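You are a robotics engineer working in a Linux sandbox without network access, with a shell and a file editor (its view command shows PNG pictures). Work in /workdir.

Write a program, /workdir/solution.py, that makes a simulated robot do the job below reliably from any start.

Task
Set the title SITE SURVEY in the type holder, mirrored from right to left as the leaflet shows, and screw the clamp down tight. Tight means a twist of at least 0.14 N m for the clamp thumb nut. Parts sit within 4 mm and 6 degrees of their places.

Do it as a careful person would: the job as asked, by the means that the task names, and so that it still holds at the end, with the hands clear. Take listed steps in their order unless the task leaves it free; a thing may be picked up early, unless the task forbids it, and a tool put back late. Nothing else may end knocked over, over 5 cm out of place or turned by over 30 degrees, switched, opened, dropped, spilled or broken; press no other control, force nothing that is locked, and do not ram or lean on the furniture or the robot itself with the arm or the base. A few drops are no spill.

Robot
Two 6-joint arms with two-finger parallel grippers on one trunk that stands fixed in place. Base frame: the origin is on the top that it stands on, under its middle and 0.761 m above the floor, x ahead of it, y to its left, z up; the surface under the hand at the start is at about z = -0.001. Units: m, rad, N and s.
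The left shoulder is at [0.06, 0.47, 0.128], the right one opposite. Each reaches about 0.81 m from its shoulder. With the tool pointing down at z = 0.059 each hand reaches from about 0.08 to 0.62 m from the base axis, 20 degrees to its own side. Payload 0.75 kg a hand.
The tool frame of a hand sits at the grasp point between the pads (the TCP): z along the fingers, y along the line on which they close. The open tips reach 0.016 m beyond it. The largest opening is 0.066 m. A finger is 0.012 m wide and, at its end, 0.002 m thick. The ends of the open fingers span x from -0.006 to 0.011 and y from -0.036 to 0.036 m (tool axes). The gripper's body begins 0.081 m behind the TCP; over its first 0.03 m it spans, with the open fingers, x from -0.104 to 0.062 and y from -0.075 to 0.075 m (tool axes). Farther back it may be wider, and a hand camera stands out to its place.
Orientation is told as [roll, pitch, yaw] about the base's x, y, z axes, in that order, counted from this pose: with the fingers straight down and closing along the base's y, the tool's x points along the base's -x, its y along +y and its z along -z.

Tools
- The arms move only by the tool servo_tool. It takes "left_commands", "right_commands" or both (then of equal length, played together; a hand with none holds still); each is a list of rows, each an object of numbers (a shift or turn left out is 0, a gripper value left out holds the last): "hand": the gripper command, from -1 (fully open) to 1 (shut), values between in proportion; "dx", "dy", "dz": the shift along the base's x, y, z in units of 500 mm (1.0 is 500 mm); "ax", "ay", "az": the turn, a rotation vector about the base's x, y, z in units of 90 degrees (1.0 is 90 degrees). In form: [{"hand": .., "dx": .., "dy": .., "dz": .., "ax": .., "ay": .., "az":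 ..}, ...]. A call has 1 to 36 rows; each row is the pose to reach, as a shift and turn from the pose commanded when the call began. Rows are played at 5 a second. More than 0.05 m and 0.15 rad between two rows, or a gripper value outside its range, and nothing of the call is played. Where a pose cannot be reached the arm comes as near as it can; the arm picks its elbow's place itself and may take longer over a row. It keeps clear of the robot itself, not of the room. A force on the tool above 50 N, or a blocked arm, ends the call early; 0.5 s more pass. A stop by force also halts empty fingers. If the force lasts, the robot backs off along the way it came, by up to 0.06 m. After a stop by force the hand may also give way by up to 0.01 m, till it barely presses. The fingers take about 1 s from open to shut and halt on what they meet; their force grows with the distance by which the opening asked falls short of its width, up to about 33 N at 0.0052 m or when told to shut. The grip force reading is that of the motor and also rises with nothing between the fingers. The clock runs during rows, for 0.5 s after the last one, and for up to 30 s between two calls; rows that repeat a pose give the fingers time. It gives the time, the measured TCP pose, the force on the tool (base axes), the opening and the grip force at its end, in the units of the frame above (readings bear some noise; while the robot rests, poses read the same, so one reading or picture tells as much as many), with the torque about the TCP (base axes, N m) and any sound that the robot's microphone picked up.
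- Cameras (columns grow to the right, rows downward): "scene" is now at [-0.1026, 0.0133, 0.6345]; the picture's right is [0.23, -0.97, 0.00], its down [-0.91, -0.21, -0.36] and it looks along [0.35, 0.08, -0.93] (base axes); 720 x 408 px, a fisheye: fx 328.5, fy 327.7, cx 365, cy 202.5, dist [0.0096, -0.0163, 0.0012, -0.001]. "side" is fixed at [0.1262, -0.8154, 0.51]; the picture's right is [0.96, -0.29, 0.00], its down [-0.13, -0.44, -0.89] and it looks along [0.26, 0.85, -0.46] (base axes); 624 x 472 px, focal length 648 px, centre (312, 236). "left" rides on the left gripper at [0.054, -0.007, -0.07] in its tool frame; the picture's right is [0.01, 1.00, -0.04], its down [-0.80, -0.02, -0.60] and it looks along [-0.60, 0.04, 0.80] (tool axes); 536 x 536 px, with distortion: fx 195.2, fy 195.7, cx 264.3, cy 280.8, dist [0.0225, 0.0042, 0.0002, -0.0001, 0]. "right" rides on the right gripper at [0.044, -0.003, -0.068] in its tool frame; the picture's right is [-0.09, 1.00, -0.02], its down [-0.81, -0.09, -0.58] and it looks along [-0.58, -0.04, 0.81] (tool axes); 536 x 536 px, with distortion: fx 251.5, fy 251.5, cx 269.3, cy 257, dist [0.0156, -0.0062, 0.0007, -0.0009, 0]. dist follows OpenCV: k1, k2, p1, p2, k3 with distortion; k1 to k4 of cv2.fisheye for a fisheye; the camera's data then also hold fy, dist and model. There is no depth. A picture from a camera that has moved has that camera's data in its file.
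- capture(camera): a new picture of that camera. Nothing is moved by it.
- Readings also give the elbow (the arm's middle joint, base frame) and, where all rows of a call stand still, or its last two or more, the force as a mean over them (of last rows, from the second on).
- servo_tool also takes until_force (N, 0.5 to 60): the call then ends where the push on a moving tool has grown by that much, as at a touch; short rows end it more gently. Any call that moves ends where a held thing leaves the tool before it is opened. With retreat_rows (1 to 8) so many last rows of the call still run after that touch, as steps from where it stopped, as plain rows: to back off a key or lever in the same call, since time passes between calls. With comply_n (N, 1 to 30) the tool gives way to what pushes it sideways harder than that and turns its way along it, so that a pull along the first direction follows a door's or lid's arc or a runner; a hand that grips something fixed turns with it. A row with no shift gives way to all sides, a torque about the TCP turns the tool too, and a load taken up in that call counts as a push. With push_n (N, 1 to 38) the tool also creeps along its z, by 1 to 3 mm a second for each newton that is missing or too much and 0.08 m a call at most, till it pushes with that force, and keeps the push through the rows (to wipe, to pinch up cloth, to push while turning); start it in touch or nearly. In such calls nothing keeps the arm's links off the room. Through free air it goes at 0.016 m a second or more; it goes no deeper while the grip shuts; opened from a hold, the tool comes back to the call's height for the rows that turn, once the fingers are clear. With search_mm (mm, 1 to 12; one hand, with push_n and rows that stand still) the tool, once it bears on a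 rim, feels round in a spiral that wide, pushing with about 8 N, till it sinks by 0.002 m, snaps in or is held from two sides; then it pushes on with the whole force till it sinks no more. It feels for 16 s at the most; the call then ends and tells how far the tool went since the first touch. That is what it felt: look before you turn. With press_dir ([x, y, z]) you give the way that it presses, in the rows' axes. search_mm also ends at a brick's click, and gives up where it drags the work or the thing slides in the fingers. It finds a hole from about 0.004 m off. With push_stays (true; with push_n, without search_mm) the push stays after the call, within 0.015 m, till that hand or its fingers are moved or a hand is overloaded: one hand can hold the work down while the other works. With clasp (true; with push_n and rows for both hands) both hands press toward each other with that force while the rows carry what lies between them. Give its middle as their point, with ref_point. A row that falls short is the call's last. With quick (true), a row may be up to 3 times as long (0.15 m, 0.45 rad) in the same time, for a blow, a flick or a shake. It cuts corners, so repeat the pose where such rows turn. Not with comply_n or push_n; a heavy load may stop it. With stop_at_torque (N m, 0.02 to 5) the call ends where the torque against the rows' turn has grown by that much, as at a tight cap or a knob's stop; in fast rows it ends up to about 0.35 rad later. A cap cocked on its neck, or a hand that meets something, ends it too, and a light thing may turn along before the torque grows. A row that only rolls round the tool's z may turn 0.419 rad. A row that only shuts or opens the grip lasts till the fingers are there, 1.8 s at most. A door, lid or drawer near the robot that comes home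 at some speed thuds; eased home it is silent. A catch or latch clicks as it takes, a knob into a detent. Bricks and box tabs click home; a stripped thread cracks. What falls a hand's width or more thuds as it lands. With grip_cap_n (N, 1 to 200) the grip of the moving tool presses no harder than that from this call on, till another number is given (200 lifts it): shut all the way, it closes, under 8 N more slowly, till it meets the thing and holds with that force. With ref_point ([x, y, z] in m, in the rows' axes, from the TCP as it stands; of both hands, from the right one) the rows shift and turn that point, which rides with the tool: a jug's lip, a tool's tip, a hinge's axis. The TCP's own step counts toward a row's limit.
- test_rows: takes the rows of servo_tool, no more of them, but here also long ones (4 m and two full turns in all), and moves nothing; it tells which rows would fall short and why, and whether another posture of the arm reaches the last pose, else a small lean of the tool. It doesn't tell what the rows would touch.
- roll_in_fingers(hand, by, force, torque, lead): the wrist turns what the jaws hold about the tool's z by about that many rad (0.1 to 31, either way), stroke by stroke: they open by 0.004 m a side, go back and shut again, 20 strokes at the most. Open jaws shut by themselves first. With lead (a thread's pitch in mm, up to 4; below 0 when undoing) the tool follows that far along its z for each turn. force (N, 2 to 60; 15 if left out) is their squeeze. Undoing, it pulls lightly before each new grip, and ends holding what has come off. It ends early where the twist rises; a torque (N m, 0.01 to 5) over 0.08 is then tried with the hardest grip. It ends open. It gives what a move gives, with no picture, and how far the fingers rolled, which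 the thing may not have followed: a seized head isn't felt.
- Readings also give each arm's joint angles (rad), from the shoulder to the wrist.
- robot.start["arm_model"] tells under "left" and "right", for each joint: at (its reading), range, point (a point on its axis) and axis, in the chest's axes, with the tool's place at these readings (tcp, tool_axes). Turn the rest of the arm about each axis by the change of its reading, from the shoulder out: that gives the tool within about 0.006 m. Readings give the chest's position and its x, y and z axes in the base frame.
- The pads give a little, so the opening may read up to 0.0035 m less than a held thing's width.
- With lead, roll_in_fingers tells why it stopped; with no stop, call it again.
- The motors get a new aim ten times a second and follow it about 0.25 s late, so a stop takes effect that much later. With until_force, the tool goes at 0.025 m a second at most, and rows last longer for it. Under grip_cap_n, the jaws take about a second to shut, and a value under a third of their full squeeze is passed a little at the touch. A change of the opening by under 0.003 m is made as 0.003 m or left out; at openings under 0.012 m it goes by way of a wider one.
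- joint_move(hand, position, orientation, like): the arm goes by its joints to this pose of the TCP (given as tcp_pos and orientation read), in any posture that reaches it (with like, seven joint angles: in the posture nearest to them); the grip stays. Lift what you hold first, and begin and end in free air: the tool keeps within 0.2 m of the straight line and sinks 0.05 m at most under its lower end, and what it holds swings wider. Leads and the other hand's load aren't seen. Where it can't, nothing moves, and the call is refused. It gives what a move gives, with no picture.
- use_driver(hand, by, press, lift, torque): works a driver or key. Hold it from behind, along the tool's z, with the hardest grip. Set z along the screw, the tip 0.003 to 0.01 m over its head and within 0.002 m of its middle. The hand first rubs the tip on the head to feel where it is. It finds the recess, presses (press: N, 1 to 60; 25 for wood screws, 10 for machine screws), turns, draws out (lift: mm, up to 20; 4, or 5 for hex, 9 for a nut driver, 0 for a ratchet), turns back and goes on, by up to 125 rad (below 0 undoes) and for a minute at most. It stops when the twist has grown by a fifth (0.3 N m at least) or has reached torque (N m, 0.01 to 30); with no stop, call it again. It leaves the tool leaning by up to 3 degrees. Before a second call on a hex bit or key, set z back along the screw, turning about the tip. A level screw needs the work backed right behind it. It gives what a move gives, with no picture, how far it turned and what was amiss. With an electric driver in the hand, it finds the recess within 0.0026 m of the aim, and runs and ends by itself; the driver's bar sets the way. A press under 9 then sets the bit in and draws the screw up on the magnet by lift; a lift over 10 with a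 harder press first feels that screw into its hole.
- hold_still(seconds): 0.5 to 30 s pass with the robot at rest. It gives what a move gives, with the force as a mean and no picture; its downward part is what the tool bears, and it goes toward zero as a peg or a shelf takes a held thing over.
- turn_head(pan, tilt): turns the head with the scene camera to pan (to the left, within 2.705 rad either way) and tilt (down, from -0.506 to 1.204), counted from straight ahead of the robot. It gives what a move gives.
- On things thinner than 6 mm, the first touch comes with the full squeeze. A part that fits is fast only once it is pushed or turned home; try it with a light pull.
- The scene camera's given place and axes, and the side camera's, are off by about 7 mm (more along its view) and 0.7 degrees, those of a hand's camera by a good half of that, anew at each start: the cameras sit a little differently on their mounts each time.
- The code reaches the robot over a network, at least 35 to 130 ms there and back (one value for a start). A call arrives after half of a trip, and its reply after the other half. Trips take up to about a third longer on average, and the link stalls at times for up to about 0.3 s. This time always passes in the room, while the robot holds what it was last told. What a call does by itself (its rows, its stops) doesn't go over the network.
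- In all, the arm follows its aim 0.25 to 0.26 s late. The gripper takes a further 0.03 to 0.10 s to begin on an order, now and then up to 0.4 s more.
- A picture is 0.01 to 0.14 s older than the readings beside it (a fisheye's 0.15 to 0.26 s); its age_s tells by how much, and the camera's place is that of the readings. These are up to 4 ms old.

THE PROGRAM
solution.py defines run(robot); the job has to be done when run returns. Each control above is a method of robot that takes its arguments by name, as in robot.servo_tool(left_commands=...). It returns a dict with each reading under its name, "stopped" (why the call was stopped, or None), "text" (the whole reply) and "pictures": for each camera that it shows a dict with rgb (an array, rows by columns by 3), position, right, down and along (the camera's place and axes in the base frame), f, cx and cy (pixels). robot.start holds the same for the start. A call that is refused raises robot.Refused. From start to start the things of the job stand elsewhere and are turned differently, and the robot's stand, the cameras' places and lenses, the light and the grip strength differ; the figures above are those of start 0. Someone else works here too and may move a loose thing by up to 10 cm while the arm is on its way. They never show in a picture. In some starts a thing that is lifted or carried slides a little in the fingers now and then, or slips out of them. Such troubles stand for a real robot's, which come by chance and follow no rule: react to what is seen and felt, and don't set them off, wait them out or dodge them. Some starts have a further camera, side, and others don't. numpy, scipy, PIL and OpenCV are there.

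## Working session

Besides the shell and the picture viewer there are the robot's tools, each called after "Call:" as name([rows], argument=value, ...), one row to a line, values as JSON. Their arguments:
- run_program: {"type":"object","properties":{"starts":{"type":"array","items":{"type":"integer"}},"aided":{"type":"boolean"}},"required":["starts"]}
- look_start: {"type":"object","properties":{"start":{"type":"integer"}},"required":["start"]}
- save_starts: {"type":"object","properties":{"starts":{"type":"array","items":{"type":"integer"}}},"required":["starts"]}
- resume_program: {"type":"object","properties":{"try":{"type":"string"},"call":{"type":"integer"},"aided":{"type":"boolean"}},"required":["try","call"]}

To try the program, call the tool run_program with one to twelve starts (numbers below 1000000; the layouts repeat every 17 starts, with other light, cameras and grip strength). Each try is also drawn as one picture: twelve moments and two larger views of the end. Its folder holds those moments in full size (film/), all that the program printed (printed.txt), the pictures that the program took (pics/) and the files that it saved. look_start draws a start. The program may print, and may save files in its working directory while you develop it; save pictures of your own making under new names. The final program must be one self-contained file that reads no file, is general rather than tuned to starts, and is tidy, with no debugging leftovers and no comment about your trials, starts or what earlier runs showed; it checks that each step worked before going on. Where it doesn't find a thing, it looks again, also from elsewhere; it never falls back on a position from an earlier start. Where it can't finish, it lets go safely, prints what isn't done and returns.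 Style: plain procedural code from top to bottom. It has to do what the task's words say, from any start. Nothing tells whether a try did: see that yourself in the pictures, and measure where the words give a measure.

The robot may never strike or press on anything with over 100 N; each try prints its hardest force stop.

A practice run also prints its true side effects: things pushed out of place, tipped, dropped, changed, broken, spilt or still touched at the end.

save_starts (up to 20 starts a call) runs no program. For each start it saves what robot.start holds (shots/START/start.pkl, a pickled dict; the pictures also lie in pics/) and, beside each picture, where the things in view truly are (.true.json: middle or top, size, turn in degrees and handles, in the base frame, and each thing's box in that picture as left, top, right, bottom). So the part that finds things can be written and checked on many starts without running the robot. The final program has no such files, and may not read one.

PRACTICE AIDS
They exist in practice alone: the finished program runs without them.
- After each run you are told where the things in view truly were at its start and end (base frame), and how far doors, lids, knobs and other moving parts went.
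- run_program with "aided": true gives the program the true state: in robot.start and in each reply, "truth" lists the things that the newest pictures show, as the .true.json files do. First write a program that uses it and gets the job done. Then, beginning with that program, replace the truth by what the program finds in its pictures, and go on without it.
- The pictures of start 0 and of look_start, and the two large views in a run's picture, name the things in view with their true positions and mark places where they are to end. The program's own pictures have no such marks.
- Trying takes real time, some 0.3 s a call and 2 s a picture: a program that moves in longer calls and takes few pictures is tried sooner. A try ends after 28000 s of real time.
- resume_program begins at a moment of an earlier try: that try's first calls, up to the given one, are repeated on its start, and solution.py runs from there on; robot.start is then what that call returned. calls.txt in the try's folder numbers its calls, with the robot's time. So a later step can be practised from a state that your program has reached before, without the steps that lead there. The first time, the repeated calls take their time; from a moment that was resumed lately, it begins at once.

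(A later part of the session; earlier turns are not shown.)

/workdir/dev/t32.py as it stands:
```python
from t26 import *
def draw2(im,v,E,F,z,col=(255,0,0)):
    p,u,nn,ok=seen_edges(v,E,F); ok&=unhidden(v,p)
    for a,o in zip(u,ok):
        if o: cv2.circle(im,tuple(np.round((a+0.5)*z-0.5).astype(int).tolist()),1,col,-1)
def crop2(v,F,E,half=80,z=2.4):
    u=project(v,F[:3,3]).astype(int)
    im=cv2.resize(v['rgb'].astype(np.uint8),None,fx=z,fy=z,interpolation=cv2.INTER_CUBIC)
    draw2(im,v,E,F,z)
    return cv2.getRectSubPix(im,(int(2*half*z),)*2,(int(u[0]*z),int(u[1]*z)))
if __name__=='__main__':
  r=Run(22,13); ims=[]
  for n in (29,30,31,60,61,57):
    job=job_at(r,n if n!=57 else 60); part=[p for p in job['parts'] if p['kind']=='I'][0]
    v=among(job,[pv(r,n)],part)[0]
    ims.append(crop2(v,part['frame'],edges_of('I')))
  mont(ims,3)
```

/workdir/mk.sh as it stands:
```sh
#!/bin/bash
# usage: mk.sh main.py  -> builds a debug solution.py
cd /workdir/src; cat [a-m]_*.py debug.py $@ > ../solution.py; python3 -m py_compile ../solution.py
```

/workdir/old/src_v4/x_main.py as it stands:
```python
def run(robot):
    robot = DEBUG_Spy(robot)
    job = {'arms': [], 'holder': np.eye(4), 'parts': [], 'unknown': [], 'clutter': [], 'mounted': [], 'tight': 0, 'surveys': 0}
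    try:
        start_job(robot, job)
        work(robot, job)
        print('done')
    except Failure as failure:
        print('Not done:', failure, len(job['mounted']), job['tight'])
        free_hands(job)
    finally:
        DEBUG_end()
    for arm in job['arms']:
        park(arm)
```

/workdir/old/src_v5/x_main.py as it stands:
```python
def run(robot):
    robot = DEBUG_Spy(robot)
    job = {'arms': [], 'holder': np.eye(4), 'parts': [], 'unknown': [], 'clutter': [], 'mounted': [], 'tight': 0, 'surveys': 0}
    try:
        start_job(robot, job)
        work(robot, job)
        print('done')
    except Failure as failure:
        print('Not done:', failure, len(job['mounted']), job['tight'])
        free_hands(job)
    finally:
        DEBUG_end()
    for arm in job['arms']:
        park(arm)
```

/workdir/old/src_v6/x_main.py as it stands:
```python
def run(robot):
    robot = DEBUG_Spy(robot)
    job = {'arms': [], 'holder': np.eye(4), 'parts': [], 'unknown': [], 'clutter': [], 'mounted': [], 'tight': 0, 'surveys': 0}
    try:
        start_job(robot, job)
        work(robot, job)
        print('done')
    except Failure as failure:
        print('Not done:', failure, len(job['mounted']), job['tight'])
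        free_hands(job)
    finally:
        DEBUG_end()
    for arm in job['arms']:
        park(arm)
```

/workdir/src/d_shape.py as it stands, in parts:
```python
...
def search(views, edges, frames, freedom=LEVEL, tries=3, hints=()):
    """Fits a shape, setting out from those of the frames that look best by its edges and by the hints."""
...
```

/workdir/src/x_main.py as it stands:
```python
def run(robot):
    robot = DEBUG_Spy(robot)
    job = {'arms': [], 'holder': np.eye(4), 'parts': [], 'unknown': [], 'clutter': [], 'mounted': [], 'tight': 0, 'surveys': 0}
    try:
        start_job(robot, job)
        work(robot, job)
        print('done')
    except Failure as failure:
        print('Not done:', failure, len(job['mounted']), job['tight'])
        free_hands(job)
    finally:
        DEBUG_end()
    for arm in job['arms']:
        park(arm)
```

Call:
run_program(starts=[114,115,116,117,118,124,128,121])

```text
start 114: the program ran to its end; ended at 873 s after 652 calls; force stops 0; side effects: none; picture: runs/038_start114/film.png
truly, at the start (base frame, m): brass s letter middle [0.165, 0.0, 0.007], turned 173.0 degrees; brass i letter middle [0.227, -0.172, 0.013], turned 108.0 degrees; brass t letter middle [0.372, 0.214, 0.013], turned -129.0 degrees; brass e letter middle [0.235, -0.356, 0.013], turned -34.0 degrees; word spacer middle [0.183, 0.126, 0.01], turned 28.0 degrees; brass s letter middle [0.422, -0.175, 0.013], turned 81.0 degrees; brass u letter middle [0.429, 0.066, 0.013], turned 144.0 degrees; brass r letter middle [0.369, -0.327, 0.013], turned 11.0 degrees; brass v letter middle [0.351, 0.054, 0.013], turned -24.0 degrees; brass e letter middle [0.255, -0.301, 0.013], turned -17.0 degrees; brass y letter middle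 [0.34, 0.254, 0.013], turned 46.0 degrees; type clamp bar middle [0.24, -0.066, 0.011], turned 89.0 degrees; clamp thumb nut middle [0.225, 0.235, 0.011], turned 105.0 degrees; clamp thumb nut middle [0.185, 0.04, 0.011], turned -58.0 degrees; brass l letter middle [0.298, -0.341, 0.013], turned -91.0 degrees; brass a letter middle [0.439, -0.234, 0.013], turned -91.0 degrees
truly, at the end (base frame, m): brass s letter middle [0.358, -0.078, 0.023], turned 89.0 degrees; brass i letter middle [0.358, -0.13, 0.023], turned -91.0 degrees; brass t letter middle [0.358, -0.118, 0.023], turned -91.0 degrees; brass e letter middle [0.358, -0.103, 0.023], turned -91.0 degrees; word spacer middle [0.358, -0.091, 0.02], turned -91.0 degrees; brass s letter middle [0.357, -0.142, 0.023], turned -91.0 degrees; brass u letter middle [0.359, -0.062, 0.023], turned -91.0 degrees; brass r letter middle [0.359, -0.046, 0.023], turned -91.0 degrees; brass v letter middle [0.359, -0.029, 0.023], turned -91.0 degrees; brass e letter middle [0.36, -0.013, 0.023], turned -91.0 degrees; brass y letter middle [0.36, 0.003, 0.023], turned -91.0 degrees; type clamp bar middle [0.332, -0.068, 0.015], turned -91.0 degrees; clamp thumb nut middle [0.33, -0.016, 0.029], turned -57.0 degrees; clamp thumb nut middle [0.329, -0.119, 0.029], turned -13.0 degrees; brass l letter middle [0.298, -0.341, 0.013], turned -91.0 degrees; appendix page stack middle middle [0.353, 0.461, -0.004], turned to -0.0 degrees (shut 0.0, open 40.0)
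truly, parts that move: appendix page stack middle turns from 0 (shut) to 40 (open) degrees: -0 at the start, -0 to -0 on the way, -0 at the end; appendix page stack edge turns from 0 (shut) to 40 (open) degrees: 0 at the start, 0 to 0 on the way, 0 at the end
Looking again, because the piece 'E' did not go into the channel
The title is set and both nuts are tight.

start 115: the program ran to its end; ended at 901 s after 657 calls; force stops 0; side effects: none; picture: runs/038_start115/film.png
truly, at the start (base frame, m): brass s letter middle [0.281, -0.222, 0.017], turned 106.0 degrees; brass i letter middle [0.176, 0.246, 0.004], turned 104.0 degrees; brass t letter middle [0.212, 0.078, 0.017], turned -73.0 degrees; brass e letter middle [0.282, -0.151, 0.017], turned 124.0 degrees; word spacer middle [0.456, 0.251, 0.015], turned -160.0 degrees; brass s letter middle [0.454, -0.242, 0.017], turned 14.0 degrees; brass u letter middle [0.361, 0.339, 0.017], turned 157.0 degrees; brass r letter middle [0.265, -0.101, 0.017], turned -129.0 degrees; brass v letter middle [0.382, -0.104, 0.017], turned -4.0 degrees; brass e letter middle [0.322, -0.272, 0.017], turned -33.0 degrees; brass y letter middle [0.345, 0.236, 0.017], turned 119.0 degrees; type clamp bar middle [0.266, 0.027, 0.016], turned 96.0 degrees; clamp thumb nut middle [0.262, 0.144, 0.016], turned -80.0 degrees; clamp thumb nut middle [0.184, -0.125, 0.01], turned 171.0 degrees; brass l letter middle [0.329, -0.227, 0.017], turned -89.0 degrees; type holder middle [0.415, 0.045, 0.02], turned -89.0 degrees
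truly, at the end (base frame, m): brass s letter middle [0.38, -0.033, 0.027], turned -89.0 degrees; brass i letter middle [0.379, -0.021, 0.027], turned 91.0 degrees; brass t letter middle [0.379, -0.009, 0.027], turned -89.0 degrees; brass e letter middle [0.377, 0.095, 0.027], turned -89.0 degrees; word spacer middle [0.378, 0.018, 0.025], turned 91.0 degrees; brass s letter middle [0.378, 0.03, 0.027], turned 91.0 degrees; brass u letter middle [0.378, 0.046, 0.027], turned -89.0 degrees; brass r letter middle [0.377, 0.063, 0.027], turned -89.0 degrees; brass v letter middle [0.377, 0.08, 0.027], turned -89.0 degrees; brass e letter middle [0.379, 0.006, 0.027], turned -89.0 degrees; brass y letter middle [0.376, 0.111, 0.027], turned -89.0 degrees; type clamp bar middle [0.352, 0.04, 0.019], turned -89.0 degrees; clamp thumb nut middle [0.348, 0.091, 0.033], turned -10.0 degrees; clamp thumb nut middle [0.35, -0.011, 0.033], turned 173.0 degrees; cover letter middle [0.325, -0.513, 0.001], its own corners [[0.22, -0.655, 0.0], [0.436, -0.65, 0.001], [0.43, -0.372, 0.001], [0.214, -0.376, 0.0]], 100% lying open; summary sheet middle [0.324, -0.512, 0.0], its own corners [[0.222, -0.656, 0.0], [0.438, -0.647, 0.0], [0.427, -0.369, 0.0], [0.211, -0.377, 0.0]], 100% lying open
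truly, parts that move: appendix page stack edge turns from 0 (shut) to 40 (open) degrees: 0 at the start, 0 to 0 on the way, 0 at the end
The title is set and both nuts are tight.

start 116: the program ran to its end; ended at 1039 s after 815 calls; force stops 0; side effects: none; picture: runs/038_start116/film.png
truly, at the start (base frame, m): brass s letter middle [0.286, -0.07, 0.016], turned -130.0 degrees; brass i letter middle [0.268, 0.37, 0.016], turned -49.0 degrees; brass t letter middle [0.212, 0.184, 0.016], turned 167.0 degrees; brass e letter middle [0.438, -0.133, 0.016], turned 149.0 degrees; word spacer middle [0.31, 0.231, 0.014], turned 19.0 degrees; brass s letter middle [0.422, -0.229, 0.016], turned 39.0 degrees; brass u letter middle [0.448, 0.216, 0.016], turned 9.0 degrees; brass r letter middle [0.173, 0.039, 0.011], turned 25.0 degrees; brass v letter middle [0.347, -0.065, 0.016], turned -56.0 degrees; brass e letter middle [0.41, -0.119, 0.016], turned 18.0 degrees; brass y letter middle [0.217, 0.043, 0.016], turned 31.0 degrees; type clamp bar middle [0.261, 0.072, 0.015], turned -98.0 degrees; clamp thumb nut middle [0.295, 0.183, 0.015], turned -84.0 degrees; clamp thumb nut middle [0.243, -0.171, 0.015], turned -56.0 degrees; brass l letter middle [0.316, -0.202, 0.016], turned -91.0 degrees; type holder middle [0.408, 0.058, 0.019], turned -91.0 degrees
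truly, at the end (base frame, m): brass s letter middle [0.371, 0.051, 0.026], turned -91.0 degrees; brass i letter middle [0.37, 0.0, 0.026], turned 90.0 degrees; brass t letter middle [0.371, 0.012, 0.026], turned -91.0 degrees; brass e letter middle [0.371, 0.027, 0.026], turned -91.0 degrees; word spacer middle [0.371, 0.039, 0.024], turned -91.0 degrees; brass s letter middle [0.37, -0.011, 0.026], turned 89.0 degrees; brass u letter middle [0.372, 0.066, 0.026], turned -91.0 degrees; brass r letter middle [0.372, 0.082, 0.026], turned -91.0 degrees; brass v letter middle [0.372, 0.098, 0.026], turned -91.0 degrees; brass e letter middle [0.372, 0.114, 0.026], turned -91.0 degrees; brass y letter middle [0.373, 0.129, 0.026], turned -91.0 degrees; type clamp bar middle [0.347, 0.061, 0.019], turned -91.0 degrees; clamp thumb nut middle [0.345, 0.109, 0.032], turned 20.0 degrees; clamp thumb nut middle [0.343, 0.011, 0.032], turned -131.0 degrees; cover letter middle [0.301, -0.497, 0.0], its own corners [[0.192, -0.635, 0.0], [0.408, -0.637, 0.0], [0.411, -0.359, 0.001], [0.195, -0.356, 0.0]], 100% lying open; summary sheet middle [0.3, -0.496, 0.0], its own corners [[0.193, -0.636, 0.0], [0.409, -0.635, 0.0], [0.407, -0.356, 0.0], [0.191, -0.357, 0.0]], 100% lying open
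truly, parts that move: appendix page stack edge turns from 0 (shut) to 40 (open) degrees: 0 at the start, 0 to 0 on the way, 0 at the end; appendix page stack middle turns from 0 (shut) to 40 (open) degrees: -0 at the start, -0 to -0 on the way, -0 at the end
Looking again, because the piece 'I' did not go into the channel
Looking again, because the part 'U' is no longer where it was
Looking again, because the left arm was stopped: stopped in row 1 (left hand): the held thing left the tool; the commanded pose is now the measured one
The title is set and both nuts are tight.

start 117: the program ran to its end; ended at 844 s after 643 calls; force stops 0; side effects: none; picture: runs/038_start117/film.png
truly, at the start (base frame, m): brass s letter middle [0.318, -0.273, 0.015], turned -117.0 degrees; brass i letter middle [0.162, 0.092, 0.01], turned -155.0 degrees; brass t letter middle [0.2, 0.288, 0.015], turned 152.0 degrees; brass e letter middle [0.211, -0.01, 0.015], turned 109.0 degrees; word spacer middle [0.236, 0.173, 0.013], turned 144.0 degrees; brass s letter middle [0.249, -0.241, 0.015], turned -75.0 degrees; brass u letter middle [0.263, 0.365, 0.015], turned 85.0 degrees; brass r letter middle [0.294, -0.195, 0.015], turned 41.0 degrees; brass v letter middle [0.151, 0.178, 0.01], turned -144.0 degrees; brass e letter middle [0.413, -0.208, 0.015], turned -36.0 degrees; brass y letter middle [0.42, 0.347, 0.015], turned -177.0 degrees; type clamp bar middle [0.253, 0.019, 0.014], turned 96.0 degrees; clamp thumb nut middle [0.232, 0.255, 0.014], turned -105.0 degrees; clamp thumb nut middle [0.355, -0.282, 0.014], turned -75.0 degrees; type holder middle [0.406, 0.036, 0.018], turned -84.0 degrees; brass a letter middle [0.469, -0.12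, 0.015], turned -84.0 degrees
truly, at the end (base frame, m): brass s letter middle [0.376, -0.041, 0.025], turned -84.0 degrees; brass i letter middle [0.374, -0.029, 0.025], turned -84.0 degrees; brass t letter middle [0.373, -0.017, 0.025], turned -84.0 degrees; brass e letter middle [0.362, 0.087, 0.025], turned -84.0 degrees; word spacer middle [0.37, 0.009, 0.023], turned -84.0 degrees; brass s letter middle [0.369, 0.022, 0.025], turned -84.0 degrees; brass u letter middle [0.367, 0.038, 0.025], turned -84.0 degrees; brass r letter middle [0.365, 0.054, 0.025], turned -84.0 degrees; brass v letter middle [0.364, 0.071, 0.025], turned -84.0 degrees; brass e letter middle [0.371, -0.003, 0.025], turned -84.0 degrees; brass y letter middle [0.36, 0.102, 0.025], turned -84.0 degrees; type clamp bar middle [0.342, 0.029, 0.018], turned -84.0 degrees; clamp thumb nut middle [0.334, 0.08, 0.031], turned 175.0 degrees; clamp thumb nut middle [0.345, -0.022, 0.031], turned 159.0 degrees; summary sheet middle [0.365, -0.527, -0.002], its own corners [[0.276, -0.679, -0.002], [0.49, -0.651, -0.001], [0.454, -0.375, -0.002], [0.24, -0.402, -0.002]], 100% lying open; cover letter middle [0.366, -0.528, -0.001], its own corners [[0.274, -0.678, -0.001], [0.489, -0.654, -0.001], [0.458, -0.377, -0.001], [0.243, -0.401, -0.002]], 100% lying open
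truly, parts that move: appendix page stack edge turns from 0 (shut) to 40 (open) degrees: 0 at the start, 0 to 0 on the way, 0 at the end; appendix page stack middle turns from 0 (shut) to 40 (open) degrees: -0 at the start, -0 to -0 on the way, -0 at the end
Looking again, because the part 'S' is no longer where it was
The title is set and both nuts are tight.

start 118: the program ran to its end; ended at 776 s after 612 calls; force stops 0; side effects: none; picture: runs/038_start118/film.png
truly, at the start (base frame, m): brass s letter middle [0.205, -0.118, 0.008], turned 78.0 degrees; brass i letter middle [0.285, 0.269, 0.008], turned 157.0 degrees; brass t letter middle [0.255, 0.236, 0.008], turned -46.0 degrees; brass e letter middle [0.228, 0.1, 0.008], turned 68.0 degrees; word spacer middle [0.513, 0.227, 0.006], turned -79.0 degrees; brass s letter middle [0.252, -0.182, 0.008], turned -152.0 degrees; brass u letter middle [0.47, 0.22, 0.008], turned 139.0 degrees; brass r letter middle [0.251, -0.098, 0.008], turned -6.0 degrees; brass v letter middle [0.384, 0.203, 0.008], turned -102.0 degrees; brass e letter middle [0.459, -0.266, 0.008], turned -13.0 degrees; brass y letter middle [0.412, 0.337, 0.008], turned 11.0 degrees; type clamp bar middle [0.279, 0.057, 0.007], turned 85.0 degrees; clamp thumb nut middle [0.309, 0.363, 0.007], turned 42.0 degrees; clamp thumb nut middle [0.342, -0.27, 0.007], turned 144.0 degrees; type holder middle [0.436, 0.044, 0.011], turned -95.0 degrees; brass l letter middle [0.319, -0.222, 0.008], turned -95.0 degrees
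truly, at the end (base frame, m): brass s letter middle [0.396, 0.037, 0.018], turned 85.0 degrees; brass i letter middle [0.391, -0.015, 0.018], turned -95.0 degrees; brass t letter middle [0.392, -0.003, 0.018], turned -95.0 degrees; brass e letter middle [0.394, 0.012, 0.018], turned -95.0 degrees; word spacer middle [0.395, 0.024, 0.016], turned -95.0 degrees; brass s letter middle [0.39, -0.027, 0.018], turned 85.0 degrees; brass u letter middle [0.397, 0.052, 0.018], turned -95.0 degrees; brass r letter middle [0.399, 0.069, 0.018], turned -95.0 degrees; brass v letter middle [0.4, 0.086, 0.018], turned -95.0 degrees; brass e letter middle [0.401, 0.102, 0.018], turned -95.0 degrees; brass y letter middle [0.403, 0.118, 0.018], turned -95.0 degrees; type clamp bar middle [0.37, 0.049, 0.011], turned -95.0 degrees; clamp thumb nut middle [0.372, 0.101, 0.025], turned 128.0 degrees; clamp thumb nut middle [0.363, -0.002, 0.025], turned 171.0 degrees; cover letter middle [0.287, -0.502, -0.008], its own corners [[0.168, -0.632, -0.009], [0.383, -0.65, -0.008], [0.406, -0.372, -0.008], [0.191, -0.354, -0.009]], 100% lying open; summary sheet middle [0.286, -0.501, -0.009], its own corners [[0.169, -0.633, -0.009], [0.384, -0.647, -0.009], [0.403, -0.369, -0.009], [0.187, -0.355, -0.009]], 100% lying open
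truly, parts that move: appendix page stack edge turns from 0 (shut) to 40 (open) degrees: 0 at the start, 0 to 0 on the way, 0 at the end; appendix page stack middle turns from 0 (shut) to 40 (open) degrees: -0 at the start, -0 to -0 on the way, -0 at the end
The title is set and both nuts are tight.

start 124: the program ran to its end; ended at 816 s after 618 calls; force stops 0; side effects: none; picture: runs/038_start124/film.png
truly, at the start (base frame, m): brass s letter middle [0.315, -0.219, 0.01], turned 152.0 degrees; brass i letter middle [0.344, 0.031, 0.01], turned 10.0 degrees; brass t letter middle [0.288, 0.175, 0.01], turned -162.0 degrees; brass e letter middle [0.467, 0.115, 0.01], turned -50.0 degrees; word spacer middle [0.213, 0.222, 0.002], turned 180.0 degrees; brass s letter middle [0.503, -0.269, 0.01], turned -39.0 degrees; brass u letter middle [0.378, 0.298, 0.01], turned 3.0 degrees; brass r letter middle [0.275, -0.268, 0.01], turned -65.0 degrees; brass v letter middle [0.49, 0.182, 0.01], turned -93.0 degrees; brass e letter middle [0.271, 0.127, 0.01], turned -32.0 degrees; brass y letter middle [0.329, 0.271, 0.01], turned 124.0 degrees; type clamp bar middle [0.292, 0.0, 0.009], turned 83.0 degrees; clamp thumb nut middle [0.424, 0.327, 0.009], turned -15.0 degrees; clamp thumb nut middle [0.248, 0.021, 0.009], turned -173.0 degrees; type holder middle [0.441, 0.0, 0.013], turned -92.0 degrees; type job board middle [0.393, 0.001, -0.001], turned -92.0 degrees
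truly, at the end (base frame, m): brass s letter middle [0.401, -0.074, 0.02], turned 88.0 degrees; brass i letter middle [0.401, -0.062, 0.02], turned 88.0 degrees; brass t letter middle [0.402, -0.049, 0.02], turned -92.0 degrees; brass e letter middle [0.405, 0.055, 0.02], turned -92.0 degrees; word spacer middle [0.403, -0.023, 0.018], turned 88.0 degrees; brass s letter middle [0.403, -0.01, 0.02], turned 88.0 degrees; brass u letter middle [0.404, 0.005, 0.02], turned -92.0 degrees; brass r letter middle [0.404, 0.022, 0.02], turned -92.0 degrees; brass v letter middle [0.405, 0.039, 0.02], turned -92.0 degrees; brass e letter middle [0.402, -0.035, 0.02], turned -92.0 degrees; brass y letter middle [0.406, 0.07, 0.02], turned -92.0 degrees; type clamp bar middle [0.378, 0.001, 0.013], turned -92.0 degrees; clamp thumb nut middle [0.376, 0.052, 0.026], turned -75.0 degrees; clamp thumb nut middle [0.373, -0.05, 0.026], turned 31.0 degrees; summary sheet middle [0.321, -0.552, -0.007], its own corners [[0.212, -0.69, -0.007], [0.428, -0.693, -0.006], [0.431, -0.414, -0.007], [0.215, -0.411, -0.007]], 100% lying open; cover letter middle [0.322, -0.553, -0.006], its own corners [[0.21, -0.689, -0.006], [0.426, -0.696, -0.006], [0.434, -0.417, -0.006], [0.219, -0.41, -0.007]], 100% lying open
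truly, parts that move: appendix page stack edge turns from 0 (shut) to 40 (open) degrees: 0 at the start, 0 to 0 on the way, 0 at the end; appendix page stack middle turns from 0 (shut) to 40 (open) degrees: -0 at the start, -0 to -0 on the way, -0 at the end
Looking again, because the part 'S' is no longer where it was
The title is set and both nuts are tight.

start 128: the program ran to its end; ended at 1043 s after 724 calls; force stops 0; side effects: none; picture: runs/038_start128/film.png
truly, at the start (base frame, m): brass s letter middle [0.219, 0.067, 0.011], turned -34.0 degrees; brass i letter middle [0.44, 0.353, 0.011], turned -27.0 degrees; brass t letter middle [0.483, 0.315, 0.011], turned 149.0 degrees; brass e letter middle [0.379, 0.189, 0.011], turned 138.0 degrees; word spacer middle [0.248, 0.312, 0.009], turned -114.0 degrees; brass s letter middle [0.306, -0.12, 0.011], turned 179.0 degrees; brass u letter middle [0.231, 0.177, 0.011], turned 127.0 degrees; brass r letter middle [0.453, -0.274, 0.011], turned 147.0 degrees; brass v letter middle [0.228, -0.051, 0.011], turned 34.0 degrees; brass e letter middle [0.484, -0.196, 0.011], turned -174.0 degrees; brass y letter middle [0.315, 0.276, 0.011], turned 27.0 degrees; type clamp bar middle [0.278, 0.01, 0.009], turned 96.0 degrees; clamp thumb nut middle [0.389, 0.35, 0.009], turned -23.0 degrees; clamp thumb nut middle [0.325, -0.01, 0.009], turned -138.0 degrees; type holder middle [0.432, 0.04, 0.013], turned -85.0 degrees; type job board middle [0.384, 0.035, -0.001], turned -85.0 degrees
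truly, at the end (base frame, m): brass s letter middle [0.395, 0.026, 0.02], turned -85.0 degrees; brass i letter middle [0.4, -0.025, 0.02], turned 95.0 degrees; brass t letter middle [0.398, -0.013, 0.02], turned -85.0 degrees; brass e letter middle [0.397, 0.002, 0.02], turned -85.0 degrees; word spacer middle [0.396, 0.013, 0.018], turned 95.0 degrees; brass s letter middle [0.401, -0.036, 0.02], turned 95.0 degrees; brass u letter middle [0.394, 0.041, 0.02], turned -85.0 degrees; brass r letter middle [0.392, 0.058, 0.02], turned -85.0 degrees; brass v letter middle [0.39, 0.074, 0.02], turned -85.0 degrees; brass e letter middle [0.389, 0.09, 0.02], turned -85.0 degrees; brass y letter middle [0.388, 0.105, 0.02], turned -85.0 degrees; type clamp bar middle [0.369, 0.034, 0.013], turned -85.0 degrees; clamp thumb nut middle [0.361, 0.084, 0.027], turned 53.0 degrees; clamp thumb nut middle [0.37, -0.017, 0.027], turned -154.0 degrees; appendix page stack edge middle [0.342, 0.504, -0.005], turned to 0.0 degrees (shut 0.0, open 40.0); summary sheet middle [0.382, -0.523, -0.006], its own corners [[0.291, -0.673, -0.006], [0.506, -0.649, -0.006], [0.474, -0.372, -0.006], [0.259, -0.396, -0.006]], 100% lying open
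truly, parts that move: appendix page stack edge turns from 0 (shut) to 40 (open) degrees: 0 at the start, 0 to 0 on the way, 0 at the end; appendix page stack middle turns from 0 (shut) to 40 (open) degrees: -0 at the start, -0 to -0 on the way, -0 at the end
Looking again, because the left arm was stopped: stopped in row 10 (left hand): the held thing left the tool; the commanded pose is now the measured one
The title is set and both nuts are tight.

start 121: the program ran to its end; ended at 1246 s after 831 calls; force stops 0; side effects: none; picture: runs/038_start121/film.png
truly, at the start (base frame, m): brass s letter middle [0.253, 0.007, 0.01], turned 5.0 degrees; brass i letter middle [0.416, 0.092, 0.01], turned -137.0 degrees; brass t letter middle [0.51, 0.145, 0.01], turned 89.0 degrees; brass e letter middle [0.4, -0.223, 0.01], turned 21.0 degrees; word spacer middle [0.252, 0.115, 0.008], turned -134.0 degrees; brass s letter middle [0.254, -0.161, 0.01], turned 45.0 degrees; brass u letter middle [0.207, -0.065, 0.003], turned 65.0 degrees; brass r letter middle [0.427, -0.353, 0.01], turned -37.0 degrees; brass v letter middle [0.362, 0.263, 0.01], turned 58.0 degrees; brass e letter middle [0.229, -0.219, 0.01], turned 129.0 degrees; brass y letter middle [0.327, 0.253, 0.01], turned -152.0 degrees; type clamp bar middle [0.289, -0.049, 0.008], turned -91.0 degrees; clamp thumb nut middle [0.333, 0.075, 0.008], turned 121.0 degrees; clamp thumb nut middle [0.318, -0.378, 0.008], turned 75.0 degrees; type holder middle [0.439, -0.051, 0.013], turned -91.0 degrees; type job board middle [0.393, -0.05, -0.001], turned -91.0 degrees
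truly, at the end (base frame, m): brass s letter middle [0.402, -0.061, 0.019], turned -91.0 degrees; brass i letter middle [0.402, -0.111, 0.019], turned -91.0 degrees; brass t letter middle [0.402, -0.099, 0.019], turned -91.0 degrees; brass e letter middle [0.4, -0.223, 0.01], turned 21.0 degrees; word spacer middle [0.402, -0.073, 0.017], turned -91.0 degrees; brass s letter middle [0.402, -0.122, 0.019], turned 89.0 degrees; brass u letter middle [0.207, -0.065, 0.003], turned 65.0 degrees; brass r letter middle [0.427, -0.353, 0.01], turned -37.0 degrees; brass v letter middle [0.362, 0.263, 0.01], turned 58.0 degrees; brass e letter middle [0.402, -0.085, 0.019], turned -91.0 degrees; brass y letter middle [0.328, 0.253, 0.01], turned -152.0 degrees; type clamp bar middle [0.29, -0.049, 0.008], turned -91.0 degrees; clamp thumb nut middle [0.334, 0.075, 0.008], turned 121.0 degrees; clamp thumb nut middle [0.318, -0.378, 0.008], turned 75.0 degrees; brass l letter middle [0.346, -0.312, 0.009], turned -91.0 degrees; summary sheet middle [0.33, -0.605, -0.007], its own corners [[0.222, -0.744, -0.007], [0.438, -0.744, -0.006], [0.437, -0.465, -0.007], [0.221, -0.465, -0.007]], 100% lying open
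truly, parts that move: appendix page stack edge turns from 0 (shut) to 40 (open) degrees: 0 at the start, 0 to 0 on the way, 0 at the end; appendix page stack middle turns from 0 (shut) to 40 (open) degrees: -0 at the start, -0 to -0 on the way, -0 at the end
Looking again, because the left arm was stopped: stopped in row 7 (left hand): the held thing left the tool; the commanded pose is now the measured one
Looking again, because the part 'T' is no longer where it was
Looking again, because the piece 'E' did not go into the channel
Looking again, because the left arm was stopped: out of reach
Looking again, because the left arm was stopped: out of reach
Looking again, because the left arm was stopped: out of reach
Looking again, because the left arm was stopped: out of reach
Looking again, because the left arm was stopped: out of reach
Looking again, because the left arm was stopped: out of reach
Not done, because a step went wrong too often. Not put on: ['U', 'R', 'V', 'E', 'Y', 'bar', 'nut', 'nut']. Nuts not tight: 2.
```

```bash
cd /workdir && cp solution.py old/final_038.py && ./mk.sh x_main.py && echo ok
```

```text
ok
```

Call:
run_program(starts=[121,114,116], aided=true)

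```text
start 121: the program ran to its end; ended at 1303 s after 831 calls; force stops 0; side effects: none; picture: runs/039_start121/film.png
truly, at the start (base frame, m): brass s letter middle [0.253, 0.007, 0.01], turned 5.0 degrees; brass i letter middle [0.416, 0.092, 0.01], turned -137.0 degrees; brass t letter middle [0.51, 0.145, 0.01], turned 89.0 degrees; brass e letter middle [0.4, -0.223, 0.01], turned 21.0 degrees; word spacer middle [0.252, 0.115, 0.008], turned -134.0 degrees; brass s letter middle [0.254, -0.161, 0.01], turned 45.0 degrees; brass u letter middle [0.207, -0.065, 0.003], turned 65.0 degrees; brass r letter middle [0.427, -0.353, 0.01], turned -37.0 degrees; brass v letter middle [0.362, 0.263, 0.01], turned 58.0 degrees; brass e letter middle [0.229, -0.219, 0.01], turned 129.0 degrees; brass y letter middle [0.327, 0.253, 0.01], turned -152.0 degrees; type clamp bar middle [0.289, -0.049, 0.008], turned -91.0 degrees; clamp thumb nut middle [0.333, 0.075, 0.008], turned 121.0 degrees; clamp thumb nut middle [0.318, -0.378, 0.008], turned 75.0 degrees; type holder middle [0.439, -0.051, 0.013], turned -91.0 degrees; type job board middle [0.393, -0.05, -0.001], turned -91.0 degrees
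truly, at the end (base frame, m): brass s letter middle [0.402, -0.061, 0.019], turned -91.0 degrees; brass i letter middle [0.402, -0.11, 0.019], turned -91.0 degrees; brass t letter middle [0.402, -0.099, 0.019], turned -91.0 degrees; brass e letter middle [0.402, -0.085, 0.019], turned -91.0 degrees; word spacer middle [0.402, -0.073, 0.017], turned -91.0 degrees; brass s letter middle [0.402, -0.122, 0.019], turned -91.0 degrees; brass u letter middle [0.207, -0.065, 0.003], turned 65.0 degrees; brass r letter middle [0.427, -0.353, 0.01], turned -37.0 degrees; brass v letter middle [0.362, 0.263, 0.01], turned 58.0 degrees; brass e letter middle [0.243, -0.223, 0.009], turned 158.0 degrees; brass y letter middle [0.328, 0.253, 0.01], turned -152.0 degrees; type clamp bar middle [0.29, -0.049, 0.008], turned -91.0 degrees; clamp thumb nut middle [0.334, 0.075, 0.008], turned 121.0 degrees; clamp thumb nut middle [0.318, -0.378, 0.008], turned 75.0 degrees; brass l letter middle [0.346, -0.312, 0.009], turned -91.0 degrees; summary sheet middle [0.33, -0.605, -0.007], its own corners [[0.222, -0.744, -0.007], [0.438, -0.744, -0.006], [0.437, -0.465, -0.007], [0.221, -0.465, -0.007]], 100% lying open
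truly, parts that move: appendix page stack edge turns from 0 (shut) to 40 (open) degrees: 0 at the start, 0 to 0 on the way, 0 at the end; appendix page stack middle turns from 0 (shut) to 40 (open) degrees: -0 at the start, -0 to -0 on the way, -0 at the end
Looking again, because the piece 'S' did not go into the channel
Looking again, because the right arm was stopped: stopped in row 8 (right hand): the held thing left the tool; the commanded pose is now the measured one
Looking again, because the left arm was stopped: out of reach
Looking again, because the left arm was stopped: out of reach
Looking again, because the left arm was stopped: out of reach
Looking again, because the left arm was stopped: out of reach
Looking again, because the left arm was stopped: out of reach
Looking again, because the left arm was stopped: out of reach
Not done: a step went wrong too often 6 0

start 114: the program ran to its end; ended at 775 s after 574 calls; force stops 0; side effects: none; picture: runs/039_start114/film.png
truly, at the start (base frame, m): brass s letter middle [0.165, 0.0, 0.007], turned 173.0 degrees; brass i letter middle [0.227, -0.172, 0.013], turned 108.0 degrees; brass t letter middle [0.372, 0.214, 0.013], turned -129.0 degrees; brass e letter middle [0.235, -0.356, 0.013], turned -34.0 degrees; word spacer middle [0.183, 0.126, 0.01], turned 28.0 degrees; brass s letter middle [0.422, -0.175, 0.013], turned 81.0 degrees; brass u letter middle [0.429, 0.066, 0.013], turned 144.0 degrees; brass r letter middle [0.369, -0.327, 0.013], turned 11.0 degrees; brass v letter middle [0.351, 0.054, 0.013], turned -24.0 degrees; brass e letter middle [0.255, -0.301, 0.013], turned -17.0 degrees; brass y letter middle [0.34, 0.254, 0.013], turned 46.0 degrees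; type clamp bar middle [0.24, -0.066, 0.011], turned 89.0 degrees; clamp thumb nut middle [0.225, 0.235, 0.011], turned 105.0 degrees; clamp thumb nut middle [0.185, 0.04, 0.011], turned -58.0 degrees; brass l letter middle [0.298, -0.341, 0.013], turned -91.0 degrees; brass a letter middle [0.439, -0.234, 0.013], turned -91.0 degrees
truly, at the end (base frame, m): brass s letter middle [0.358, -0.078, 0.023], turned 89.0 degrees; brass i letter middle [0.357, -0.13, 0.023], turned -91.0 degrees; brass t letter middle [0.357, -0.118, 0.023], turned -91.0 degrees; brass e letter middle [0.359, -0.012, 0.023], turned -91.0 degrees; word spacer middle [0.357, -0.091, 0.02], turned -91.0 degrees; brass s letter middle [0.356, -0.142, 0.023], turned -91.0 degrees; brass u letter middle [0.358, -0.062, 0.023], turned -91.0 degrees; brass r letter middle [0.358, -0.045, 0.023], turned -91.0 degrees; brass v letter middle [0.359, -0.028, 0.023], turned -91.0 degrees; brass e letter middle [0.357, -0.103, 0.023], turned -91.0 degrees; brass y letter middle [0.359, 0.003, 0.023], turned -91.0 degrees; type clamp bar middle [0.332, -0.068, 0.015], turned -91.0 degrees; clamp thumb nut middle [0.33, -0.015, 0.029], turned -45.0 degrees; clamp thumb nut middle [0.328, -0.119, 0.029], turned -5.0 degrees; brass l letter middle [0.298, -0.341, 0.013], turned -91.0 degrees; appendix page stack middle middle [0.353, 0.461, -0.004], turned to -0.0 degrees (shut 0.0, open 40.0)
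truly, parts that move: appendix page stack middle turns from 0 (shut) to 40 (open) degrees: -0 at the start, -0 to -0 on the way, -0 at the end; appendix page stack edge turns from 0 (shut) to 40 (open) degrees: 0 at the start, 0 to 0 on the way, 0 at the end
done

start 116: the program ran to its end; ended at 777 s after 598 calls; force stops 0; side effects: none; picture: runs/039_start116/film.png
truly, at the start (base frame, m): brass s letter middle [0.286, -0.07, 0.016], turned -130.0 degrees; brass i letter middle [0.268, 0.37, 0.016], turned -49.0 degrees; brass t letter middle [0.212, 0.184, 0.016], turned 167.0 degrees; brass e letter middle [0.438, -0.133, 0.016], turned 149.0 degrees; word spacer middle [0.31, 0.231, 0.014], turned 19.0 degrees; brass s letter middle [0.422, -0.229, 0.016], turned 39.0 degrees; brass u letter middle [0.448, 0.216, 0.016], turned 9.0 degrees; brass r letter middle [0.173, 0.039, 0.011], turned 25.0 degrees; brass v letter middle [0.347, -0.065, 0.016], turned -56.0 degrees; brass e letter middle [0.41, -0.119, 0.016], turned 18.0 degrees; brass y letter middle [0.217, 0.043, 0.016], turned 31.0 degrees; type clamp bar middle [0.261, 0.072, 0.015], turned -98.0 degrees; clamp thumb nut middle [0.295, 0.183, 0.015], turned -84.0 degrees; clamp thumb nut middle [0.243, -0.171, 0.015], turned -56.0 degrees; brass l letter middle [0.316, -0.202, 0.016], turned -91.0 degrees; type holder middle [0.408, 0.058, 0.019], turned -91.0 degrees
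truly, at the end (base frame, m): brass s letter middle [0.373, 0.047, 0.026], turned -91.0 degrees; brass i letter middle [0.372, -0.003, 0.026], turned 89.0 degrees; brass t letter middle [0.372, 0.009, 0.026], turned -91.0 degrees; brass e letter middle [0.372, 0.023, 0.026], turned -91.0 degrees; word spacer middle [0.373, 0.035, 0.024], turned -91.0 degrees; brass s letter middle [0.372, -0.014, 0.026], turned 89.0 degrees; brass u letter middle [0.373, 0.062, 0.026], turned -91.0 degrees; brass r letter middle [0.373, 0.078, 0.026], turned -91.0 degrees; brass v letter middle [0.374, 0.094, 0.026], turned -91.0 degrees; brass e letter middle [0.374, 0.109, 0.026], turned -91.0 degrees; brass y letter middle [0.374, 0.124, 0.026], turned -91.0 degrees; type clamp bar middle [0.348, 0.057, 0.019], turned -91.0 degrees; clamp thumb nut middle [0.346, 0.106, 0.032], turned 22.0 degrees; clamp thumb nut middle [0.344, 0.008, 0.032], turned -71.0 degrees; cover letter middle [0.301, -0.497, 0.0], its own corners [[0.192, -0.635, 0.0], [0.408, -0.637, 0.0], [0.411, -0.359, 0.001], [0.195, -0.356, 0.0]], 100% lying open; summary sheet middle [0.3, -0.496, 0.0], its own corners [[0.193, -0.636, 0.0], [0.409, -0.635, 0.0], [0.407, -0.356, 0.0], [0.191, -0.357, 0.0]], 100% lying open
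truly, parts that move: appendix page stack edge turns from 0 (shut) to 40 (open) degrees: 0 at the start, 0 to 0 on the way, 0 at the end; appendix page stack middle turns from 0 (shut) to 40 (open) degrees: -0 at the start, -0 to -0 on the way, -0 at the end
done
```

View /workdir/runs/038_start121/film.png

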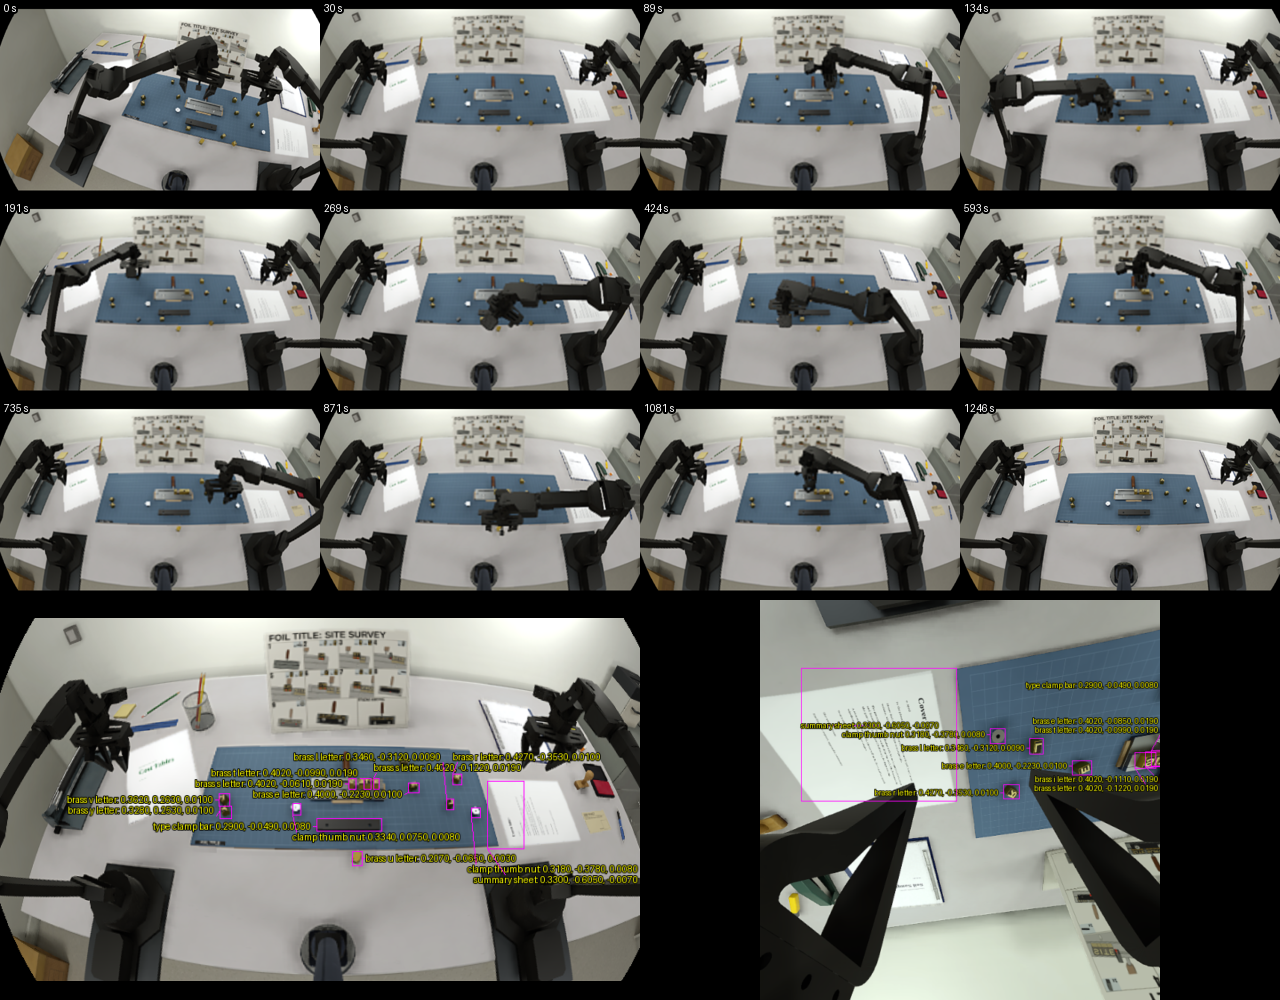

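```bash
cd /workdir && W=420 ./lg 39 121 "MOVE 'U'\|REPLY\|inspect" | head -12; W=170 ./lg 39 121 | grep -v "refit\|checkpoint" | grep -B22 "MISHAP.*did not go"; cd dev; python3 - <<'EOF'
from t32 import *
r=Run(39,121)
L=r.D['log']
import re
ts=[float(re.search(r'\[\d+ (\d+)\]',l).group(1)) for l in open(r.dir+'/log.txt') if 'REPLY' in l and 'reach' in l]
for t in ts[:2]:
    for e in L:
        if abs(e['t']-t)<1.2: print(e['t'],e['name'],'aim',e['aim'],'q',e['q'],e['p'],e['o'], e['el'])
EOF
```

```text
[25 72] inspect [-194 -18 6.] 0.856 ('U', array([-194.2, -18.4, 4.2, -114.3, 25.1, 113.4]), 'TRUE u [-0.2 1.2 0.] yaw 155 tilt 90')
[61 190] inspect [-194 -20 6.] 0.954 ('U', array([-194.4, -18.4, 4.2, -114.1, 25.2, 113.1]), 'TRUE u [0 1.3 -0.1] yaw 155 tilt 90')
[99 387] REPLY stopped in row 8 (right hand): the held thing left the tool; the commanded pose is now the measured one ['stopped in row 8 (right hand): the held thing left the tool; the commanded pose is now the measured one']
[128 470] inspect [-194 -20 6.] 0.941 ('U', array([-194.5, -18.4, 4 , -114.9, 24.9, 112.7]), 'TRUE u [0.2 1.4 0.2] yaw 155 tilt 90')
[133 498] inspect [-156 -182 12.] 0.91 ('E', array([-154 , -183 , 10.3, 85.1, 57 , -84.7]), 'TRUE e [-1.5 1 0.1] yaw 248 tilt 90')
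[154 596] MOVE 'U' left cost 3.355 lean [46.09 45.] j3 [1.58 1.87] opening 33.0 [-194.5 -18.41 4.02] to [-140 120 11.6]
[155 611] REPLY None ["left hand out of reach, approached as far as the arm can: row 1 (row 1: the arm would meet the robot's body; short by 0.004 m and 0.0 rad)"]
[184 697] inspect [-156 -182 12.] 0.908 ('E', array([-154 , -182.9, 10.3, 85.2, 57.5, -84.5]), 'TRUE e [-1.6 1 0.2] yaw 248 tilt 90')
[189 724] inspect [-194 -18 6.] 0.961 ('U', array([-194.5, -18.5, 3.9, -114.5, 24.4, 113.2]), 'TRUE u [0.2 1.5 0.3] yaw 155 tilt 90')
[189 724] MOVE 'U' left cost 3.328 lean [45.63 45.] j3 [1.57 1.87] opening 33.0 [-194.55 -18.49 3.86] to [-140 120 11.6]
[190 747] REPLY None ["left hand out of reach, approached as far as the arm can: row 2 (row 2: the arm would meet the robot's body; short by 0.016 m and 0.0 rad)"]
[219 830] inspect [-154 -182 12.] 0.921 ('E', array([-154 , -182.9, 10.4, 85.6, 57.3, -84.6]), 'TRUE e [-1.6 1 0.1] yaw 248 tilt 90')
[20 49] covered []
[25 72] tumbled 'U' 0.692 [-193.1 -18.9 4.2 -0.3 -0.5 -24.5]
[25 72] tumbled U 0.692 [-0.04 0.02 0.15 -0.34 0.3 0.3 0.13 0.85]
[25 72] inspect [-194 -18 6.] 0.856 ('U', array([-194.2, -18.4, 4.2, -114.3, 25.1, 113.4]), 'TRUE u [-0.2 1.2 0.] yaw 155 tilt 90')
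[25 72] MOVE 'S' right cost 0.272 lean [0 0.] j3 [1.97 1.37] opening 37.0 [-143.37 -117.86 11.6] to [10.47 -74.91 21.]
[26 81] relocate 'S' 0.896 [0.1 0.1 0 0 0 1.3]
[27 83] relocate 'S' 0.901 [0.1 0.2 0 0 0 -0.4]
[27 84] gripped 20.185 21.0 17.7 [0 -0.7 -1.7 -0.3 0.1 -0.]
[28 84] seat 0.899 [-1.7 -0.1 -1.9 -0.1 -0.5 0.1] moved [0 -0.5 0 -0.1 0.1 -0.]
[29 88] hold 0.749 [0.4 -0.2 1 0 -0.4 -0.1] at [7.7 -70.9 56.6 -0.4 0.3 -179.9] gap 19.3 TRUE s [-0.8 -0.1 -2.3] yaw 179 tilt 2
[30 90] hold 0.821 [0.1 0 0.3 0 0.3 -0.] at [8.7 -72 34.3 0.3 0.7 179.8] gap 19.3 TRUE s [-0.8 -0.1 -1.9] yaw 179 tilt 2
[30 91] step [0.4 5.1 2.7 -0.2 0 0.1] [-9.8, -8.3, 0.6]
[30 92] step [0.4 5.1 2.7 -0.1 0 0.1] [-5.3, -4.2, 7.8]
[31 93] hold 0.839 [0 0 0.1 0 0.2 -0.] at [6.7 -69.8 31.4 -0.4 -0.5 -179.8] gap 19.3 TRUE s [-0.9 -0.1 -1.] yaw 179 tilt 2
[31 96] step [0.6 4.3 2.5 -0.3 0.1 0.2] [-10.4, -9.2, 0.2]
[31 97] step [0.6 5.9 2.4 0.2 0 0.1] [-1.2, 0.8, 9.1]
[32 98] hold 0.842 [0 0 0.1 0.1 0.2 -0.] at [9.7 -70.4 35.2 -0.2 -0.3 180.] gap 19.3 TRUE s [-0.8 -0.6 -0.7] yaw 179 tilt 1
[32 101] step [0.3 3.7 2.3 -0.1 0.2 0.1] [-9.7, -7.5, 0.5]
[32 102] step [0.7 5.1 2.2 0.1 0.1 0.1] [-4.7, -4.8, 6.4]
[33 102] hold 0.845 [-0.1 0 0.1 0 0 0.] at [7.3 -72.1 32.2 -0.6 -0.7 -179.8] gap 19.3 TRUE s [-1.6 0 -0.9] yaw 179 tilt 2
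[33 105] step [0.5 4.9 2.2 -0.2 0.1 0.1] [-9.6, -9.1, 0.5]
[33 106] step [0.5 5.1 2.2 -0.2 0.1 0.1] [-3.2, -0.9, 8.0]
[33 106] MISHAP the piece 'S' did not go into the channel
609.9 left aim [ 1.56  0.53  1.53 -0.93  0.9  -1.41] q [ 1.56  0.54  1.55 -0.96  0.89 -1.37] [0.1945, -0.0575, 0.0622] [0.092, 0.787, 2.822] [0.0632, 0.2639, 0.354]
610.8 left aim [ 1.55  0.62  1.58 -1.02  0.83 -1.27] q [ 1.56  0.57  1.56 -0.98  0.88 -1.33] [0.1952, -0.0595, 0.0506] [0.101, 0.792, 2.833] [0.0629, 0.258, 0.348]
611.9 left aim [ 1.56  0.57  1.56 -0.98  0.88 -1.33] q [ 1.56  0.57  1.56 -0.99  0.87 -1.32] [0.1952, -0.0596, 0.0507] [0.103, 0.794, 2.833] [0.0629, 0.258, 0.348]
746.0 left aim [ 1.55  0.54  1.52 -0.92  0.91 -1.42] q [ 1.55  0.55  1.54 -0.92  0.91 -1.41] [0.1955, -0.0564, 0.0619] [0.07, 0.764, 2.814] [0.0639, 0.2631, 0.353]
747.1 left aim [ 1.55  0.63  1.56 -1.    0.84 -1.28] q [ 1.55  0.57  1.55 -0.94  0.88 -1.38] [0.1952, -0.0567, 0.0463] [0.07, 0.761, 2.813] [0.064, 0.2558, 0.347]
748.1 left aim [ 1.55  0.57  1.55 -0.94  0.88 -1.38] q [ 1.55  0.57  1.55 -0.94  0.88 -1.38] [0.1952, -0.0567, 0.0462] [0.07, 0.761, 2.813] [0.064, 0.2558, 0.347]
```

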